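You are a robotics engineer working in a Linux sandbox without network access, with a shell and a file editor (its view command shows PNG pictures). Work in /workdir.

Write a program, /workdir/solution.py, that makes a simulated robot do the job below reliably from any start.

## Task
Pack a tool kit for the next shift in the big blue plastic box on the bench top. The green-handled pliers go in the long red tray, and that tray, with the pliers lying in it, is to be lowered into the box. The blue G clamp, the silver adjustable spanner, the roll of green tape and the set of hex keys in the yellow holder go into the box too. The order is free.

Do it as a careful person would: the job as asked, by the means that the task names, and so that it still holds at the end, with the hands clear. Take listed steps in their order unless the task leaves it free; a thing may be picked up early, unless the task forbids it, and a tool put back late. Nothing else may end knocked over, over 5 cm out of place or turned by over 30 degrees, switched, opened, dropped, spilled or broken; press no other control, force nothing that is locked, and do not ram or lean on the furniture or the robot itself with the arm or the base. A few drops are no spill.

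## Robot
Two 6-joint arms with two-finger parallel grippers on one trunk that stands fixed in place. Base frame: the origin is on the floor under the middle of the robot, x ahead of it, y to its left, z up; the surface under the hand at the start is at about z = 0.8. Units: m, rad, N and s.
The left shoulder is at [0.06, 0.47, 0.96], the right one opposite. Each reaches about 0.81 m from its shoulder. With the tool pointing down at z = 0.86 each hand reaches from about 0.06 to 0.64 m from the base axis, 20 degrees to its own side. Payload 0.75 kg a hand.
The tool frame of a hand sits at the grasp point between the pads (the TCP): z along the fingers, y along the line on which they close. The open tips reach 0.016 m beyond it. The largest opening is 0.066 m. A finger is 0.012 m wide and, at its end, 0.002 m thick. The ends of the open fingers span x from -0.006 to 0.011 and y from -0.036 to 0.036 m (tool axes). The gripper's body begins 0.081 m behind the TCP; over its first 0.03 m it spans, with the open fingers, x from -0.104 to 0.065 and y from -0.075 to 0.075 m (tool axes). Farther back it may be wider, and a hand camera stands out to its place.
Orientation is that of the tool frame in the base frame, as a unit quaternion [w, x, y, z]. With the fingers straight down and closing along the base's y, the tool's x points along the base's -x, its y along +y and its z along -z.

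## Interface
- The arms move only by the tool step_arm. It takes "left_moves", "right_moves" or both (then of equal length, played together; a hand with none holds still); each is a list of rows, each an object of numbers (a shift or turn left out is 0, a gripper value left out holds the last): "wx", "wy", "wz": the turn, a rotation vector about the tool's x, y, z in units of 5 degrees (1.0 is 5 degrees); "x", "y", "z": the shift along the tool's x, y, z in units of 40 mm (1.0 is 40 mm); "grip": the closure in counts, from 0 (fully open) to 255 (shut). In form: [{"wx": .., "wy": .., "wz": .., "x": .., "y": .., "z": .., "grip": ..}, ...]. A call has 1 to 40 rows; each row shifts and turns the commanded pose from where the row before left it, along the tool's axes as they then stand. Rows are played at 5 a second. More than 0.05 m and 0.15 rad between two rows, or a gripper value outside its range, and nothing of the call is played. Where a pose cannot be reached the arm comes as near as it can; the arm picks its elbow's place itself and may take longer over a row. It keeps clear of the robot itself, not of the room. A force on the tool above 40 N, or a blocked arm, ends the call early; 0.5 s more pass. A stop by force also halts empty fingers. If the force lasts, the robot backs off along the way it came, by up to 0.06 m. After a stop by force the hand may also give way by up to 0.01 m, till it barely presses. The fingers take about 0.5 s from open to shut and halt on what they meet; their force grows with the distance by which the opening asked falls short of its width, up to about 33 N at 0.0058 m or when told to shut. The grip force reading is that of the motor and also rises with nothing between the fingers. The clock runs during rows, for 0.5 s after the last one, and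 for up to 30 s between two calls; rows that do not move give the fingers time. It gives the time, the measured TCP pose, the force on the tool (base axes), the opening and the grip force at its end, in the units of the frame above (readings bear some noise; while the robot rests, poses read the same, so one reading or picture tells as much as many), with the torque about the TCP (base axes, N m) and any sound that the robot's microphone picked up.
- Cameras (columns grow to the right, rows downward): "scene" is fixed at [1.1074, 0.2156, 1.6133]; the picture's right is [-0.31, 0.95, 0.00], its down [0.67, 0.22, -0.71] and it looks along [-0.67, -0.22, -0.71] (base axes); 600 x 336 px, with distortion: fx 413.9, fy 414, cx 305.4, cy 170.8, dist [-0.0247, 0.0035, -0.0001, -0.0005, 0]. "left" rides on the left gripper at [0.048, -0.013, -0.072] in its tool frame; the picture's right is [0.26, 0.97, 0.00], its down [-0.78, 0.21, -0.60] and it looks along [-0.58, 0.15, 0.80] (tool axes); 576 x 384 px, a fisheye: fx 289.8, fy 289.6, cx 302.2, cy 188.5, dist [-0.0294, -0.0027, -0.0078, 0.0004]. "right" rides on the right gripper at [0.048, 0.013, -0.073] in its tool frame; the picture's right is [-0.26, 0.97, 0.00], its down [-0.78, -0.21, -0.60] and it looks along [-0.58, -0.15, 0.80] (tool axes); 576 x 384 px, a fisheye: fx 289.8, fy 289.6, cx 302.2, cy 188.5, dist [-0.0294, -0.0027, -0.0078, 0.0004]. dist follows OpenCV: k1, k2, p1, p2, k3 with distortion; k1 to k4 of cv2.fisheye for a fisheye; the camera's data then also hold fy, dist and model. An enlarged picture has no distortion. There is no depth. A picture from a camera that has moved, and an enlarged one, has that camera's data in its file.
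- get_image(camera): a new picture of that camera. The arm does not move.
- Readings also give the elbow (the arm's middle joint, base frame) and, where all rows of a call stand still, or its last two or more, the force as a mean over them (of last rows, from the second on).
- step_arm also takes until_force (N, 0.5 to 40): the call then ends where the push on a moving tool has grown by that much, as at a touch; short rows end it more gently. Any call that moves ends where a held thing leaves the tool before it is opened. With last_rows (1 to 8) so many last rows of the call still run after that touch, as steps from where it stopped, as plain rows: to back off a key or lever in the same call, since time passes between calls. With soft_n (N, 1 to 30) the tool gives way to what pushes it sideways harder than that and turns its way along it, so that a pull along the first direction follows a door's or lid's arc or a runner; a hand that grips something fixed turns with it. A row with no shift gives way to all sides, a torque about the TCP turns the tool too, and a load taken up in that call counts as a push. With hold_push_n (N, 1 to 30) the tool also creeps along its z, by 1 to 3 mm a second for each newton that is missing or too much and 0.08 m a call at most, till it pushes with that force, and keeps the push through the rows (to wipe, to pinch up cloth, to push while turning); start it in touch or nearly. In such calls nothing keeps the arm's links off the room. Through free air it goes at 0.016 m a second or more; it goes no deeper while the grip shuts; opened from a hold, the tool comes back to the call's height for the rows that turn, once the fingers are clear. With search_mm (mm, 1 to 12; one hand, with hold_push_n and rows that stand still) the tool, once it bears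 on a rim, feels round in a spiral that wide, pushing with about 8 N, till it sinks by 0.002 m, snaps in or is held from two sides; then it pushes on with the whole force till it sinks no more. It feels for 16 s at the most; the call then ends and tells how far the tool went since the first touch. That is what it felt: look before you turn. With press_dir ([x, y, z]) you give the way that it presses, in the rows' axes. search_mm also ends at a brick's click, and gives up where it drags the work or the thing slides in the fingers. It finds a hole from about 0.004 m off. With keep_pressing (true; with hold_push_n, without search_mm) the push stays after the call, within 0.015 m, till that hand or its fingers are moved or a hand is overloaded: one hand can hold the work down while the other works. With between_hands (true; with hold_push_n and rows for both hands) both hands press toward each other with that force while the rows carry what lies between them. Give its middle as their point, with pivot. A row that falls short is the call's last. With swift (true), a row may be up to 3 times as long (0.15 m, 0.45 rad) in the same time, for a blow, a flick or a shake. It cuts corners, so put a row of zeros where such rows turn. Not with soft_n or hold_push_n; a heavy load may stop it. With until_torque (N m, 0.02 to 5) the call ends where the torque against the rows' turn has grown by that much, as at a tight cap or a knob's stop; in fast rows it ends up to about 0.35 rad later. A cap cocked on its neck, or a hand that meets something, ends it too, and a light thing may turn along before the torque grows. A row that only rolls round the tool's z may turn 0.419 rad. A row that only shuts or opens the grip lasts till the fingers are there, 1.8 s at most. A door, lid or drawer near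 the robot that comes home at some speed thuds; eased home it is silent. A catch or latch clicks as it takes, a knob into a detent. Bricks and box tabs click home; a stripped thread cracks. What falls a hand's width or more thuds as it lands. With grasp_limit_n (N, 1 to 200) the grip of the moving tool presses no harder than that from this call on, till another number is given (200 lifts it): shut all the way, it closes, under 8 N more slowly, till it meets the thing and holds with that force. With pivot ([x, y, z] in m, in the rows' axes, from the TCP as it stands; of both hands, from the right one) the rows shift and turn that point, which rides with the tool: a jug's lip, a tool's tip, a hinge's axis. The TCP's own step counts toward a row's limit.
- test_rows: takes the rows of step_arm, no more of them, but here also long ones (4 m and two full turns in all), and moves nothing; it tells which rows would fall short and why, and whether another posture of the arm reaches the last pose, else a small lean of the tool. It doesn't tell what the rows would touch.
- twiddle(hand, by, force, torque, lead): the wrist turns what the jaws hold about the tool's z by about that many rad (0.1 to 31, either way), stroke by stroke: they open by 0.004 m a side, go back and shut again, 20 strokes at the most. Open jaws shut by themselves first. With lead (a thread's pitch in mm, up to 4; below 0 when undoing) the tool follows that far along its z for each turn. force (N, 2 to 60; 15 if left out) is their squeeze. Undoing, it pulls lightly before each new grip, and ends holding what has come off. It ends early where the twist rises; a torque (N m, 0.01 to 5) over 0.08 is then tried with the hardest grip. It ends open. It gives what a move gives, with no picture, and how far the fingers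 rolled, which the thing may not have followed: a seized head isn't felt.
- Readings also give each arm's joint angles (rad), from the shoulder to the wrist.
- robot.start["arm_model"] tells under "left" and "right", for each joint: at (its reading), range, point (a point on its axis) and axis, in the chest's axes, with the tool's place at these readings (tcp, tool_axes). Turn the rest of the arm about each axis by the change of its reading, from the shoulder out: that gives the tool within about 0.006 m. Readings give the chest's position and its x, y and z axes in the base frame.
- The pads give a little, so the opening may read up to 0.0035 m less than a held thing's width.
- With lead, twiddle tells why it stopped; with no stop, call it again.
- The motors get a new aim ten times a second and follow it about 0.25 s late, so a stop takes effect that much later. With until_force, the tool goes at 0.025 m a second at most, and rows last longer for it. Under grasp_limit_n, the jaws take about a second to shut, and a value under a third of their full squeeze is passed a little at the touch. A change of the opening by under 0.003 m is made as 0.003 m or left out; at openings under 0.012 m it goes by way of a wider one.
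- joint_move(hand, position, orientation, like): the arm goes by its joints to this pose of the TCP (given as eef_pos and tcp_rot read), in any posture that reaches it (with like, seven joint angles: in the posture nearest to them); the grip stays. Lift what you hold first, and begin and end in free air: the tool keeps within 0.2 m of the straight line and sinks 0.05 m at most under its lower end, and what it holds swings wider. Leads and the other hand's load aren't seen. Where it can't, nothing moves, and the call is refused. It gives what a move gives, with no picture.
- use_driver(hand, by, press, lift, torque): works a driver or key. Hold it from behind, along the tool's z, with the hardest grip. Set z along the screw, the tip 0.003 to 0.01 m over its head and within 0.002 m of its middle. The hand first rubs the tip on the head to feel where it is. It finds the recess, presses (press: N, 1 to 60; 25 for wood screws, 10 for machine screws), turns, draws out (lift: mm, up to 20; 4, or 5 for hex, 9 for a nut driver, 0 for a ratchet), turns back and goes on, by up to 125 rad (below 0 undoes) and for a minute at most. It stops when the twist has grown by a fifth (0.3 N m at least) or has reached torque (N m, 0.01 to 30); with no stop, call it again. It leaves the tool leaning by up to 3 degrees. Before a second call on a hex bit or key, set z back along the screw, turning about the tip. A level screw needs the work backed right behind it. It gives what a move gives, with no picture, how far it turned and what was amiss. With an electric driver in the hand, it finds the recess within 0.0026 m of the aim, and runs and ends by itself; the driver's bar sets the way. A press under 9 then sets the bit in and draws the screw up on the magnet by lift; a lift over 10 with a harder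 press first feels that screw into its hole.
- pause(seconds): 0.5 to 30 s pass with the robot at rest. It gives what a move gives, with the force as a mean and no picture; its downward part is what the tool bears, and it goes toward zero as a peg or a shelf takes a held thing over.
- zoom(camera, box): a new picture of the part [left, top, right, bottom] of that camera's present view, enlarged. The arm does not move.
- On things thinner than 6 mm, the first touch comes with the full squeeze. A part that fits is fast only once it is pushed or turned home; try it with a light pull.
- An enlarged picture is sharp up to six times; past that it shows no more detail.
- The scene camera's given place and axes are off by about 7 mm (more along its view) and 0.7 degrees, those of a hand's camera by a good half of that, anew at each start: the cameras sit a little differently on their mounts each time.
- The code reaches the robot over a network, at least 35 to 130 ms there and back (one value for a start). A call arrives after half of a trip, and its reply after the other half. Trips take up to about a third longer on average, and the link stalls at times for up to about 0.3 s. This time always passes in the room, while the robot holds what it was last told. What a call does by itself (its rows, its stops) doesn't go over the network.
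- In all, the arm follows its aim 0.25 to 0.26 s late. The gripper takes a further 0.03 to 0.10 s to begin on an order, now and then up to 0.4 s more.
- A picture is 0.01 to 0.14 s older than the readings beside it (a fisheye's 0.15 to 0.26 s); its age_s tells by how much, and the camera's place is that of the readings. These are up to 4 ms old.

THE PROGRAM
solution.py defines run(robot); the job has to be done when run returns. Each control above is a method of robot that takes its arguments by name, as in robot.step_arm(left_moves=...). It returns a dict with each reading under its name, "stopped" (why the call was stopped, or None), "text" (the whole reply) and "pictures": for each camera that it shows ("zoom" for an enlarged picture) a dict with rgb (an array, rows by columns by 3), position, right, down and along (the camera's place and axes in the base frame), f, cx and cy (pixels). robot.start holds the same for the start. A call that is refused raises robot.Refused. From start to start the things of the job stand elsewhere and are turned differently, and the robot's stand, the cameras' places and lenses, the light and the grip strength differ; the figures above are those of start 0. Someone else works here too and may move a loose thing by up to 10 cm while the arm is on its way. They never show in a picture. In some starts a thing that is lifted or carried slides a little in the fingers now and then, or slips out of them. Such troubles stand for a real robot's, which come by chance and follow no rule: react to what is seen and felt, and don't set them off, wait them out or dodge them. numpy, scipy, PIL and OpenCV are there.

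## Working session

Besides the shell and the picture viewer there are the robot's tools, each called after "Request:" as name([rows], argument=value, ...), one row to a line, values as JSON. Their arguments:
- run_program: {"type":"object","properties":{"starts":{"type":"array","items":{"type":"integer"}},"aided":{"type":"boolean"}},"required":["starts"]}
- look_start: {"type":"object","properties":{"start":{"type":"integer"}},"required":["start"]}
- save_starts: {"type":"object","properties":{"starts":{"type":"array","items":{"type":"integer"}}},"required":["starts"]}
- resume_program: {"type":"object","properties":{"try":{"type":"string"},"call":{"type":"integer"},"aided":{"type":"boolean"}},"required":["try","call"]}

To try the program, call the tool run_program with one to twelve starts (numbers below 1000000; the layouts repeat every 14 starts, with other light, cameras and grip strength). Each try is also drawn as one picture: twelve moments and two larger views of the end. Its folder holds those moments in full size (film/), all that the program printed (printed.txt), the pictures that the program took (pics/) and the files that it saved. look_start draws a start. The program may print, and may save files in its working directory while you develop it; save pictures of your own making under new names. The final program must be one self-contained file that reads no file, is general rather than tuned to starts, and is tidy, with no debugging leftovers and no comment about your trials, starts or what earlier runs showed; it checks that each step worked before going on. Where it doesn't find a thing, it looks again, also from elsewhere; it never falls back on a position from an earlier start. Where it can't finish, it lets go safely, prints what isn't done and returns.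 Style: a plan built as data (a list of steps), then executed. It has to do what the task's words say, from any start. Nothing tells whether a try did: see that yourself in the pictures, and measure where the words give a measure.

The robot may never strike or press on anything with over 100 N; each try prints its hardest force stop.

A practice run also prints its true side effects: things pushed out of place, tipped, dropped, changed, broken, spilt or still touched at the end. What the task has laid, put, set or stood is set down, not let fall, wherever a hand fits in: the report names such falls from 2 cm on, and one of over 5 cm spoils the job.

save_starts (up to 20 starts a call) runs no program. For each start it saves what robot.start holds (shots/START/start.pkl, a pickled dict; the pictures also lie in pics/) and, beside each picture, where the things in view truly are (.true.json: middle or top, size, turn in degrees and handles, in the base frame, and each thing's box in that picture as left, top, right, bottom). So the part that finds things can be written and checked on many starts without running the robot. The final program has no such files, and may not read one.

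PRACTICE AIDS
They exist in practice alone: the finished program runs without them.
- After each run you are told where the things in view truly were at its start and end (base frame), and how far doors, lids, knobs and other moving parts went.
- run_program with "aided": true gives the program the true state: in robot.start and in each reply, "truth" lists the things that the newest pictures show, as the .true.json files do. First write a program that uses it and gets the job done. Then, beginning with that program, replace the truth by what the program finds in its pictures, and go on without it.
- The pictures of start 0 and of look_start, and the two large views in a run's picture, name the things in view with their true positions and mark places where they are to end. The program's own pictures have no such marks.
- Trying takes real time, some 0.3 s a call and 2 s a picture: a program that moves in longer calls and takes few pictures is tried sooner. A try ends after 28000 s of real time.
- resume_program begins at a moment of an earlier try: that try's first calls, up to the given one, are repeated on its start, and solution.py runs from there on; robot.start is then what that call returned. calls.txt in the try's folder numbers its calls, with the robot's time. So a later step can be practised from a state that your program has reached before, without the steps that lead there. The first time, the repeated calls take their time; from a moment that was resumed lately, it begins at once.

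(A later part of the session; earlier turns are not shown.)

```bash
cd /workdir/dev; ls; wc -l p1.py p2.py p3.py; cat mk.sh; cat p1.py
```

```text
__pycache__
c1.py
c2.py
c3.py
c4.py
c5.py
c6.py
c7.py
c8.py
c9.py
cams.pkl
devlog.py
err.pkl
exp1.py
exp2.py
h1.py
h2.py
h3.py
h4.py
h5.py
h6.py
h7.py
hex.pkl
j1.py
j2.py
j3.py
j4.py
j5.py
kin.py
lg.sh
load.py
m0.png
m1.png
m2.png
main.py
mk.sh
mont.py
p1.bak
p1.py
p2.bak
p2.py
p3.bak
p3.py
pl_a.txt
pl_b.txt
plan.py
plan2.py
probe1.py
q1.py
q2.py
q3.py
q4.py
q5.py
q6.py
q7.py
q8.py
q9.py
r1.py
rect.py
s1.py
sm.sh
spn.pkl
t.png
t0.png
t1.png
t1.py
t2.png
t3.png
t4.png
t7.png
tile.py
tr.sh
v1.py
v2.py
v3.py
v4.py
v5.py
vis.py
zooms.pkl
  582 p1.py
  642 p2.py
  461 p3.py
 1685 total
cd /workdir/dev; cat p1.py p2.py p3.py > main.py; python -c "import devlog"
cat > ../solution.py <<'X'
import sys; sys.path.insert(0,'/workdir/dev')
from devlog import run
X
"""Pack the tool kit into the blue box.

The things are found by matching their outlines in the pictures.  One Kalman
filter holds where they lie together with the errors of the scene camera and of
both arms, so every look with a hand camera also corrects that arm.  Grips and
places in the box are chosen together, for reach and for clearance.  The job is
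the list PLAN at the end; each step is checked, and repeated if it did not hold.

Poses are 4 x 4 matrices in the base frame.  The hand frame is the tool frame
turned upright: it is the identity with the fingers down, closing along y.
"""
import functools
import itertools
from contextlib import suppress
from dataclasses import dataclass, field, replace

import cv2
import numpy as np
from numpy.linalg import inv, norm
from scipy import ndimage
from scipy.spatial.transform import Rotation

MM = 0.001
DEG = np.pi / 180
BENCH = 0.8                                 # height of the bench top
WORK_AREA = ((0.17, 0.92), (-0.70, 0.78))   # x and y range in which things are sought
SIDES = ("left", "right")


# ---------------------------------------------------------------- geometry

def turn(vector):
    return Rotation.from_rotvec(vector).as_matrix()


def frame(rotation=np.eye(3), at=(0, 0, 0)):
    pose = np.eye(4)
    pose[:3, :3], pose[:3, 3] = rotation, at
    return pose


def shift(x=0.0, y=0.0, z=0.0):
    return frame(at=(x, y, z))


def flat(x, y, yaw, z=0.0):
    return frame(turn([0, 0, yaw]), (x, y, z))


def twist(vector):
    return frame(turn(vector[3:]), vector[:3])


def untwist(pose):
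    return np.r_[pose[:3, 3], Rotation.from_matrix(pose[:3, :3]).as_rotvec()]


def apply(pose, points):
    return np.asarray(points) @ pose[:3, :3].T + pose[:3, 3]


def yaw_of(pose):
    """The turn about the vertical that is left when the lean is taken out."""
    return np.arctan2(pose[..., 1, 0] - pose[..., 0, 1], pose[..., 0, 0] + pose[..., 1, 1])


def wrap(angle, period=2 * np.pi):
    return (angle + period / 2) % period - period / 2


def ramp(value, low, high):
    return np.clip((value - low) / (high - low), 0, 1)


def spread(*deviations):
    """The covariance of three shifts (mm) and three turns (degrees)."""
    return np.diag((np.array(deviations) * np.repeat([MM, DEG], 3)) ** 2)


def nudge(pose, by):
    """The pose shifted, and turned about its own origin, along the base's axes."""
    return frame(by[:3, :3] @ pose[:3, :3], pose[:3, 3] + by[:3, 3])


HEADINGS = np.arange(0, 360, 15) * DEG
DIRECTIONS = np.c_[np.cos(HEADINGS), np.sin(HEADINGS)]
QUARTER = len(HEADINGS) // 4


def extents(points):
    """How far the points reach toward each of the HEADINGS."""
    return (points[:, :2] @ DIRECTIONS.T).max(0)


# ---------------------------------------------------------------- shapes (convex parts, in mm)

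def block(xs, ys, zs):
    return np.array(list(itertools.product(xs, ys, zs)), float)


def prism(corners, zs):
    return np.array([(x, y, z) for x, y in corners for z in zs], float)


def rounded(length, width, radius, zs, at=(0, 0), steps=5):
    angles = np.concatenate([np.linspace(0, 90, steps) + 90 * k for k in range(4)]) * DEG
    centres = np.repeat([[1, 1], [-1, 1], [-1, -1], [1, -1]], steps, 0)
    centres = centres * [length / 2 - radius, width / 2 - radius] + at
    return prism(centres + radius * np.c_[np.cos(angles), np.sin(angles)], zs)


def drum(xs, y, z, radius):
    angles = np.arange(0, 360, 22.5) * DEG
    return np.array([(x, y + radius * np.cos(a), z + radius * np.sin(a)) for x in xs for a in angles])


def tube(nodes):
    """Parts along nodes of (x, y, z, level radius, upright radius)."""
    k = np.arange(60) + 0.5
    z, around = 1 - k / 30, k * np.pi * (3 - 5 ** 0.5)
    ball = 1.025 * np.c_[np.sqrt(1 - z * z) * np.cos(around), np.sqrt(1 - z * z) * np.sin(around), z]
    balls = [np.array(node[:3]) + ball * (node[3], node[3], node[4]) for node in nodes]
    return [np.vstack(pair) for pair in zip(balls, balls[1:])]


def bend(x, y, radius, start):
    return [(x + radius * np.cos(a), y + radius * np.sin(a)) for a in (start - np.arange(0, 91, 30)) * DEG]


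def mirrored(parts):
    return [part * [1, -1, 1] for part in parts]


def both_sides(parts):
    return parts + mirrored(parts)


def metres(parts):
    return [part * MM for part in parts]


def walk(loop, step):
    """Evenly spaced points round a closed polygon, and its direction at each."""
    sides = np.roll(loop, -1, 0) - loop
    lengths = norm(sides, axis=1) + 1e-12
    ends = np.r_[0, np.cumsum(lengths)]
    along = np.arange(min(step, ends[-1]) / 2, ends[-1], step)
    k = np.searchsorted(ends, along) - 1
    ways = sides[k] / lengths[k, None]
    return loop[k] + ways * (along - ends[k])[:, None], ways


def hull(points, seen_as=None):
    plane = points[:, :2] if seen_as is None else seen_as
    return points[cv2.convexHull(plane.astype(np.float32), returnPoints=False).ravel()]


def outline(parts, eye, step, masks=()):
    """Points on the silhouette of the parts as seen from an eye above them, outside the masks, and its direction."""
    def cast(points):
        return (points[:, :2] - eye[:2]) / np.maximum(eye[2] - points[:, 2:], MM)

    loops = [hull(part, cast(part)) for part in (*parts, *masks)]
    walks = [walk(loop, step) for loop in loops[:len(parts)]]
    owner = np.concatenate([np.full(len(w[0]), k) for k, w in enumerate(walks)])
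    points, ways = (np.vstack(column) for column in zip(*walks))
    along = cast(points + ways * 1e-4) - cast(points)
    along /= norm(along, axis=1, keepdims=True) + 1e-15
    outside = cast(points) + along[:, ::-1] * [1, -1] * 0.4 * MM / max(eye[2], 0.03)
    keep = np.ones(len(points), bool)
    for k, loop in enumerate(loops):
        corners = cast(loop)
        sides = np.roll(corners, -1, 0) - corners
        cross = sides[:, 0] * (outside[:, 1:] - corners[:, 1]) - sides[:, 1] * (outside[:, :1] - corners[:, 0])
        keep &= ~((cross >= 0).all(1) & (owner != k))
    return points[keep], ways[keep]


@dataclass(frozen=True)
class Grip:
    """A place to take a thing by: the pinch point and the hand's yaw in the thing's frame."""
    x: float
    y: float
    yaw: float
    width: float            # of the thing between the fingers
    opening: float          # of the fingers on the way down
    tip_height: float       # of the fingertips over what the thing lies on
    cost: float = 0.0
    pitch: float = 40.0     # largest lean about the closing line, degrees
    roll: float = 8.0       # largest lean across it, degrees
    wobble: float = 5.0     # by how much the thing may roll in the fingers, degrees

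    @property
    def snug(self):
        """The opening with which the fingers go the last bit down."""
        return min(self.opening, self.width + 0.008 + self.roll / 3000)


@dataclass(eq=False)
class Shape:
    """A thing as it lies in one way; its origin is under its middle."""
    colour: str
    seen: list                                      # the parts that have this colour
    bare: list = field(default_factory=list)        # its other parts
    holes: list = field(default_factory=list)       # loops that bound the colour from within
    mixed: list = field(default_factory=list)       # parts of many colours, against which it has no clear edge
    grips: list = field(default_factory=list)
    period: float = 2 * np.pi                       # of its symmetry about the vertical
    hollow: tuple = None                            # inner length, width and floor height
    vague: float = 1.0                              # how many times less sure its edges are
    shut: "Shape" = None                            # what a squeeze makes of it, if it lies open
    cover_cost: float = 14.0                        # of laying another thing partly on it

    def __post_init__(self):
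        self.parts = self.seen + self.bare + self.mixed
        self.corners = np.vstack(self.parts)
        self.height = self.corners[:, 2].max()
        self.extents = extents(self.corners)
        self.radius = self.extents.max()
        self.contours = {}
        self.prisms = [(extents(part), part[:, 2].max()) for part in self.parts]

    def inset(self, points):
        """How far points lie within the inner walls of a hollow shape."""
        return (np.array(self.hollow[:2]) / 2 - np.abs(points[..., :2])).min(-1)

    def distance(self, points, from_within=False):
        """How near the points come to the shape, or from within to the walls of a hollow one."""
        if from_within:
            return np.maximum(self.inset(points), points[:, 2] - self.height).min()
        along = points[:, :2] @ DIRECTIONS.T
        return min(np.maximum((along - sides).max(1), points[:, 2] - top).min() for sides, top in self.prisms)

    def hides(self, points, eye):
        """Which points the walls of a hollow shape hide from an eye."""
        share = np.clip((self.height - points[..., 2]) / np.maximum(eye[2] - points[..., 2], MM), 0, 1)
        ray = np.array([points + (eye - points) * share[..., None] * part for part in (0.25, 0.5, 0.75, 1)])
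        blocked = (np.abs(ray[..., :2]) < self.extents[[0, QUARTER]] + 2 * MM).all(-1).any(0)
        return np.where(self.inset(points) > -2 * MM, self.inset(ray[-1]) < 0, blocked & (share > 0))

    def contour(self, eye, step):
        pieces = [outline(self.seen, eye, step, self.mixed)] + [walk(hole[::-1], step) for hole in self.holes]
        return (np.vstack(column) for column in zip(*pieces))

    def rough_contour(self, eye, step):
        """The contour for an eye near this one, kept for reuse."""
        height = 2.0 ** (np.round(2 * np.log2(eye[2])) / 2)
        key = (*(np.round(3 * eye[:2] / eye[2]) / 3 * height), height)
        if key not in self.contours:
            self.contours[key] = tuple(self.contour(np.array(key), step))
        return self.contours[key]

    def turned_over(self):
        return replace(self, seen=mirrored(self.seen), bare=mirrored(self.bare),
                       holes=[hole[::-1] for hole in mirrored(self.holes)],
                       grips=[replace(grip, y=-grip.y, yaw=-grip.yaw) for grip in self.grips])


BOX = Shape(
    "blue", metres([rounded(311, 411, 20, (115, 120)), rounded(298.5, 398.5, 14, (3, 115))]),
    period=np.pi, hollow=(0.290, 0.390, 0.005))

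TRAY = Shape(
    "red", metres([rounded(229.5, 64.7, 10, (3, 24.3))]),
    period=np.pi, hollow=(0.225, 0.060, 0.003), cover_cost=40.0)


def pliers(angle, **details):
    """The pliers, opened by so many degrees."""
    handle = tube([(x, y, 8.5, r, 1.25 * r) for x, y, r in (
        (-80, 20.5, 6.5), (-60, 21, 6.5), (-40, 21, 6.5), (-15, 18.5, 6.8), (9, 14.8, 8.2))])
    steel = [prism([(16, 0), (16, 18), (36, 11.5), (36, 0)], (3, 14)),
             prism([(36, 0), (36, -11.5), (68, -12), (87, -5), (87, 0)], (2, 15))]
    swing = shift(x=45) @ flat(0, 0, -angle / 2 * DEG) @ shift(x=-45)
    seen, bare = (metres(both_sides([apply(swing, part) for part in parts])) for parts in (handle, steel))
    return Shape("green", seen, bare, **details)


PLIERS = pliers(0, grips=[
    Grip(0.010, 0, 0, 0.047, 0.066, 0.003, pitch=25, roll=0),
    Grip(0.010, 0, 0, 0.047, 0.056, 0.003, 2.0, pitch=25, roll=0),
    Grip(0.030, 0, 0, 0.032, 0.040, 0.004, 12.0, pitch=25, roll=0)])

OPEN_PLIERS = [pliers(angle, shut=PLIERS, grips=[Grip(0.026 + angle / 5000, 0, 0, 0.033, 0.066, 0.003)])
               for angle in range(6, 43, 4)]

CLAMP = Shape(
    "violet",
    metres(tube([(x, y, 12, 10.5, 10) for x, y in
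                 [(-36, -12)] + bend(-11, 14, 25, 180) + bend(62, 14, 25, 90) + [(87, -12)]])
           + [drum((-47, -25), -20.5, 12.5, 12), drum((74, 82), -20.5, 12.5, 11.5)]),
    bare=metres([drum((-97, 18), -20.5, 12.5, 5.5), drum((18, 27), -20.5, 12.5, 11),
                 block((-92, -86), (-50, 10), (10, 16))]),
    grips=[Grip(0.014, 0.039, 0, 0.021, 0.046, 0.001, roll=16, wobble=15),
           Grip(-0.036, 0.006, 90 * DEG, 0.021, 0.050, 0.001, 2.0)])

SPANNER = Shape(
    "steel",
    metres([np.vstack([rounded(19.3, 19.3, 9.6, (7, 10), at=(-95.4, 1)), block((8,), (-7.6, 9.6), (7, 10))]),
            prism([(7, -7.6), (7, 9.6), (38, 14), (44, -13)], (8, 10)),
            prism([(35, 6), (39.5, 21), (45.5, 25.5), (70.5, 28), (74, 0), (64, -24), (50.5, -18), (43, -13)], (11, 14)),
            prism([(70, 28), (83.5, 24.5), (95.5, 15), (103, 0), (72, 9)], (13, 14)),
            prism([(71.5, -3), (97, -13), (85.5, -24), (75.5, -27.5), (63.5, -24)], (13, 14))]),
    bare=metres([block((45, 70), (-15, 22), (0, 11))]),
    holes=metres([rounded(11, 11, 5.5, (10,), at=(-95, 1)),
                  prism([(64, -8.7), (69.6, 10.2), (55, 14.6), (49.2, -4.2)], (14,))]),
    grips=[Grip(0.006, 0.001, 0, 0.021, 0.052, 0.001, roll=0, wobble=1),
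           Grip(0.006, 0.001, 0, 0.021, 0.042, 0.001, 40.0, wobble=1)],
    vague=3, cover_cost=10.0)

TAPE = Shape(
    "green", metres([rounded(62, 62, 31, (1, 19), steps=9)]),
    holes=metres([rounded(41, 41, 20.5, (19,), steps=9)]), period=0.0,
    grips=[Grip(0.024 * np.cos(a), 0.024 * np.sin(a), a + 90 * DEG, 0.0135, 0.038, 0.002, pitch=44)
           for a in np.arange(0, 360, 30) * DEG])

HEX_KEYS = Shape(
    "yellow", metres(both_sides([block((-51.7, 51.7), (13.3, 18), (3, 27.3))])),
    mixed=metres([block((-50, 50), (-13.3, 13.3), (2, 23))]),
    period=np.pi,
    grips=[Grip(x, 0, 0, 0.036, 0.066, 0.002, abs(x) / 0.03, pitch=44, roll=24) for x in (0, 0.025, -0.025)])

HEX_KEYS_ON_SIDE = Shape(
    "yellow", metres([block((-52, 52), (-14, 14), (1, 36))]),
    period=np.pi, grips=[Grip(0, 0, 0, 0.028, 0.060, 0.002, roll=24)])

SHAPES = {
    "box": [BOX],
    "tray": [TRAY],
    "pliers": [PLIERS, *OPEN_PLIERS],
    "clamp": [CLAMP, CLAMP.turned_over()],
    "spanner": [SPANNER, SPANNER.turned_over()],
    "tape": [TAPE],
    "hex keys": [HEX_KEYS, HEX_KEYS_ON_SIDE],
}

TIP = 0.016                 # the fingertips' depth under the TCP
FULL_OPENING = 0.066


def finger_wedges(opening):
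    """The straight lower parts of both fingers, in the hand frame."""
    wedge = np.vstack([block((-8.0, 1.85), (0.07, 1.87), (-16,)),
                       block((-21.2,), (4.5, 30.7), (50,)), block((25.2,), (6.4, 18), (50,))])
    return both_sides([wedge * MM + [0, opening / 2, 0]])


def finger_blocks(opening):
    """Two blocks for each finger that cover all of it, in the hand frame."""
    lower = np.vstack([block((-8, 2), (0, 2), (-16,)), block((-21, 23), (3, 26), (40,))])
    knuckle = block((-31, 31), (3, 27), (38, 68))
    return both_sides([part * MM + [0, opening / 2, 0] for part in (lower, knuckle)])


HAND_BLOCKS = metres([
    block((-20, 25), (-75, 75), (66, 86)),          # rail
    block((-33, 38), (-75, 75), (86, 112)),         # its plate
    block((-66, -33), (-28, 28), (56, 90)),         # hand camera
    block((38, 116), (-25, 25), (95, 155)),         # bracket
    block((-32, 38), (-40, 40), (112, 215))])       # wrist


# ---------------------------------------------------------------- pictures

def sample(image, pixels, outside=np.nan):
    grid = pixels.astype(np.float32).reshape(-1, pixels.shape[-2], 2)
    values = cv2.remap(image, grid[..., 0], grid[..., 1], cv2.INTER_LINEAR,
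                       borderMode=cv2.BORDER_CONSTANT, borderValue=outside)
    return values.reshape(pixels.shape[:-1] + image.shape[2:])


class View:
    """One picture, white-balanced, with its lens and a mask of what it cannot show."""

    def __init__(self, picture, white=None):
        self.picture = picture
        self.f = picture["f"]
        axes = np.c_[picture["right"], picture["down"], picture["along"]]
        self.stated = frame(Rotation.from_matrix(axes).as_matrix(), picture["position"])
        rgb = cv2.GaussianBlur(picture["rgb"].astype(np.float32), (0, 0), 0.7)
        high, low = rgb.max(2), rgb.min(2)
        grey = (high - low < 0.25 * high) & (high > 60) & (high < 240)
        if white is None:
            white = np.median(rgb[grey], 0) if grey.sum() > 2000 else np.full(3, 140.0)
        self.white = white
        self.rgb = rgb * (white.mean() / white).astype(np.float32)
        self.blind = np.zeros(high.shape, np.float32)
        if picture.get("model") == "fisheye":
            rows, columns = np.indices(high.shape)
            self.blind[np.hypot(columns - picture["cx"], rows - picture["cy"]) > 1.0 * self.f] = 1
        self.maps = {}

    def pixels(self, points):
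        """Where points, given in the camera's frame, show in the picture."""
        x, y, z = np.moveaxis(points, -1, 0)
        model, k = self.picture.get("model"), self.picture.get("dist")
        if model == "fisheye":
            across = np.hypot(x, y) + 1e-12
            angle = np.minimum(np.arctan2(across, z), 1.45)
            gain = angle * np.polyval([k[3], k[2], k[1], k[0], 1], angle ** 2) / across
            u, v = x * gain, y * gain
        else:
            u, v = x / np.maximum(z, MM), y / np.maximum(z, MM)
            if k is not None:
                r2 = np.minimum(u * u + v * v, 2)
                gain = np.polyval([k[4], k[1], k[0], 1], r2)
                u, v = (u * gain + 2 * k[2] * u * v + k[3] * (r2 + 2 * u * u),
                        v * gain + 2 * k[3] * u * v + k[2] * (r2 + 2 * v * v))
        return np.stack([self.picture["cx"] + self.f * u,
                         self.picture["cy"] + self.picture.get("fy", self.f) * v], -1)

    def silhouette(self, parts, pose):
        """A mask of what these parts hide; pose is theirs in the camera's frame."""
        mask = np.zeros(self.blind.shape, np.uint8)
        for part in parts:
            points, _ = outline([part], inv(pose)[:3, 3], 2 * MM)
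            if len(points) > 2:
                cv2.fillPoly(mask, [self.pixels(apply(pose, points)).round().astype(np.int32)], 1)
        return mask

    def cover(self, parts, pose):
        """Mark as blind what these parts hide, with a margin."""
        self.blind = np.maximum(self.blind, cv2.dilate(self.silhouette(parts, pose), np.ones((9, 9), np.uint8)))

    def colour(self, name):
        """How much each pixel has of the named colour; an edge of it is a step of about 1."""
        if name not in self.maps:
            r, g, b = cv2.split(self.rgb)
            high = self.rgb.max(2)
            scale = high + 15
            rules = {
                "green": lambda: ramp((g - np.maximum(r, b)) / scale, 0.06, 0.26),
                "red": lambda: ramp((r - np.maximum(g, b)) / scale, 0.15, 0.45) * (1 - ramp(g / (r + 1), 0.55, 0.7)),
                "yellow": lambda: (ramp((np.minimum(r, 1.25 * g) - b) / self.white.mean(), 0.14, 0.36)
                                   * ramp(g / (r + 1), 0.5, 0.65)),
                "blue": lambda: ramp((b - r) / scale, 0.10, 0.36),
                "violet": lambda: ramp((b - r) / scale, 0.10, 0.36) * 2 * ramp((b - g) / (abs(b - r) + 1), 0.52, 0.76),
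                "black": lambda: 1 - ramp(high / self.white.mean(), 0.25, 0.6),
                "steel": lambda: 2 * np.log(self.rgb.min(2) + 15),
            }
            self.maps[name] = rules[name]().astype(np.float32)
        return self.maps[name]

    def edges(self, colour, pose, points, ways, reach):
        """Seek the colour's edge across a contour, up to reach pixels away.

        Gives for each point the edge's distance outward, whether one was found, whether the
        point is in view, and by how many pixels it moves outward for a shift in its own frame.
        """
        at = self.pixels(apply(pose, points))
        moves = np.stack([self.pixels(apply(pose, points + axis * 1e-5)) - at for axis in np.eye(3)], 1) / 1e-5
        along = np.einsum("ni,nij->nj", ways, moves)
        out = along[:, ::-1] * [-1, 1] / (norm(along, axis=1, keepdims=True) + 1e-12)
        span = 2 if reach < 8 else 3
        steps = np.arange(-reach - span, reach + span + 1)
        line = at[:, None] + out[:, None] * steps[:, None]
        values = sample(self.colour(colour), line)
        values[~(sample(self.blind, line) < 0.5)] = np.nan
        count = 2 * reach + 1
        fall = sum(values[:, span - k:][:, :count] - values[:, span + k:][:, :count]
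                   for k in range(1, span + 1)) / span
        in_view = np.isfinite(fall[:, reach])
        fall, steps = np.nan_to_num(fall), steps[span:-span]
        if colour == "steel":
            fall = np.maximum(fall, -0.6 * fall)
        best = np.argmax(np.minimum(fall, 1.2) * (1 - 0.5 * (steps / (reach + 1)) ** 2), 1)
        found = in_view & (fall[np.arange(len(at)), best] > 0.3)
        fine = steps[best, None] + np.arange(-3, 3.1, 0.5)
        rgb = sample(self.rgb, at[:, None] + out[:, None] * fine[..., None], 0)
        contrast = rgb[:, 1:2] - rgb[:, -2:-1]
        if colour == "steel":
            contrast = rgb[:, 4:5] - rgb[:, -5:-4]
        elif colour != "black":
            contrast -= contrast.mean(2, keepdims=True)
        slope = ((rgb[:, :-2] - rgb[:, 2:]) * contrast).sum(2)
        slope = np.maximum(slope - 0.6 * slope.max(1, keepdims=True), 0) + 1e-9
        distance = (slope * fine[:, 1:-1]).sum(1) / slope.sum(1)
        return distance, found, in_view, np.einsum("nij,nj->ni", moves, out)


@dataclass
class Match:
    """A shape fitted into a picture."""
    pose: np.ndarray            # in the camera's frame
    noise: np.ndarray           # covariance of what the edges alone say, as a twist of that pose
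    offset: np.ndarray          # the twist that they still ask for
    support: float              # share of the contour in view that lies on an edge
    in_view: float              # share of the contour that is in view

    @property
    def score(self):
        return self.support * min(self.in_view / 0.6, 1) ** 0.5


def fit(view, colour, contour, pose, covariance, reach, hidden=None, pivot=np.eye(4)):
    """Move a contour onto the picture's edges; covariance says how far it may shift and turn about pivot."""
    start, stiffness = pose, inv(covariance)
    for reach in [r for r in (40, 30, 22, 16, 11, 8, 6) if r <= reach] + [5, 4, 3, 3]:
        eye = inv(pose)[:3, 3]
        points, ways = contour(eye, max(1.5 * MM, 3 * norm(eye) / view.f))
        distance, found, in_view, gain = view.edges(colour, pose, points, ways, reach)
        if hidden is not None:
            in_view &= ~hidden(apply(pose, points))
        found &= in_view
        gain = gain @ pivot[:3, :3]
        jacobian = np.c_[gain, np.cross(apply(inv(pivot), points), gain)]
        weight = found / (1 + (3 * distance / reach) ** 2) / 1.5 ** 2
        information, pull = jacobian.T @ (jacobian * weight[:, None]), jacobian.T @ (weight * distance)
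        step = np.linalg.solve(information + stiffness, pull + stiffness @ untwist(inv(pose @ pivot) @ start @ pivot))
        pose = pose @ pivot @ twist(step) @ inv(pivot)
    slack = max(1.5, 1.2 * MM * view.f / norm(eye))
    support = (found & (np.abs(distance) < slack)).sum() / max(in_view.sum(), 1)
    noise = inv(information + np.eye(6))
    return Match(pose, noise, noise @ (pull - information @ step), support, in_view.mean())


def candidates(view, camera, shape, level, area, hidden):
    """Likely poses of a shape lying at this level, from a top view of the area."""
    cell = np.clip(shape.radius / 45, 1.5 * MM, 5 * MM)
    height = level + shape.height / 2
    border = shape.radius + 0.1
    xs, ys = (np.arange(low - border, high + border, cell) for low, high in area)
    ground = np.stack([*np.meshgrid(xs, ys), np.full((len(ys), len(xs)), height)], -1)
    in_camera = apply(inv(camera), ground)
    pixels = view.pixels(in_camera)
    usable = sample(view.blind, pixels) < 0.5
    if hidden is not None:
        usable &= ~hidden(in_camera)
    top = np.where(usable, sample(view.colour(shape.colour), pixels), np.float32(np.nan))
    gx, gy = (np.nan_to_num(cv2.Sobel(top, cv2.CV_32F, *order)) / 8 for order in ((1, 0), (0, 1)))
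    size = np.hypot(gx, gy) + 1e-6
    gx, gy, strength = gx / size, gy / size, ramp(size, 0.02, 0.12)
    if shape.colour == "steel":
        high = view.rgb.max(2)
        grey = ((high - view.rgb.min(2) < 0.2 * high) & (high > 0.5 * view.white.mean())).astype(np.float32)
        strength *= cv2.dilate(sample(grey, pixels, 0), np.ones((3, 3)))
        gx, gy, cue = gx * gx - gy * gy, 2 * gx * gy, strength * ramp(size, 0.05, 0.4)
    else:
        cue = np.nan_to_num(top)
    edge_field = cv2.GaussianBlur(np.dstack([gx, gy]) * strength[..., None], (0, 0), 1.3)
    cue = cv2.GaussianBlur(cue, (0, 0), shape.radius / cell / 4)
    cue -= 0.7 * cv2.blur(cue, (2 * int(1.3 * shape.radius / cell) + 1,) * 2)
    inner = (np.abs(xs - xs.mean()) < np.ptp(area[0]) / 2 + 0.04) & \
            (np.abs(ys - ys.mean()) < np.ptp(area[1]) / 2 + 0.04)[:, None]
    cue = cue * inner
    peaks = np.argwhere((cue == ndimage.maximum_filter(cue, int(shape.radius / cell))) & (cue > 0.03))
    peaks = peaks[np.argsort(-cue[tuple(peaks.T)])][:10]
    yaws = np.arange(0, shape.period, max(5 * DEG, 0.011 / shape.radius)) if shape.period else [0.0]
    half = int((shape.radius + shape.height) / cell) + 2
    window = half + int(0.85 * shape.radius / cell)
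    edge_field = np.pad(edge_field, ((window, window), (window, window), (0, 0)))
    results = []
    for row, column in peaks:
        patch = edge_field[row:row + 2 * window + 1, column:column + 2 * window + 1]
        eye = camera[:3, 3] - ground[row, column]
        scored = []
        for yaw in yaws:
            lying = flat(0, 0, yaw, -shape.height / 2)
            points, ways = shape.rough_contour(apply(inv(lying), eye), 1.5 * cell)
            near, far = (apply(lying, p) for p in (points, points + ways * 1e-4))
            near, far = (eye[:2] + (p[:, :2] - eye[:2]) * eye[2] / (eye[2] - p[:, 2:]) for p in (near, far))
            inward = np.arctan2(*(far - near).T[::-1]) + np.pi / 2
            inward *= 2 if shape.colour == "steel" else 1
            template = np.zeros((2 * half + 1, 2 * half + 1, 2), np.float32)
            u, v = np.clip((near / cell).round().astype(int) + half, 0, 2 * half).T
            template[v, u] = np.c_[np.cos(inward), np.sin(inward)] / len(u)
            _, score, _, (u, v) = cv2.minMaxLoc(cv2.matchTemplate(patch, template, cv2.TM_CCORR))
            x, y = ground[row, column, :2] + (np.array([u, v]) + half - window) * cell
            scored.append((score, flat(x, y, yaw, level)))
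        results += sorted(scored, key=lambda item: -item[0])[:2]
    return [pose for score, pose in sorted(results, key=lambda item: -item[0])[:6] if score > 0.06]


def calibrate_mount(view, mount, opening):
    """The hand camera's true pose in the hand frame, from where it sees the fingers."""
    def contour(eye, _):
        points, ways = outline(finger_wedges(opening), eye, MM)
        straight = points[:, 2] < np.where(points[:, 0] < -0.004, 0.022, 0.042)
        return points[straight], ways[straight]

    match = fit(view, "black", contour, inv(mount), spread(3.5, 3.5, 3.5, 0.25, 0.25, 0.25), 40, pivot=mount)
    return inv(match.pose)
```

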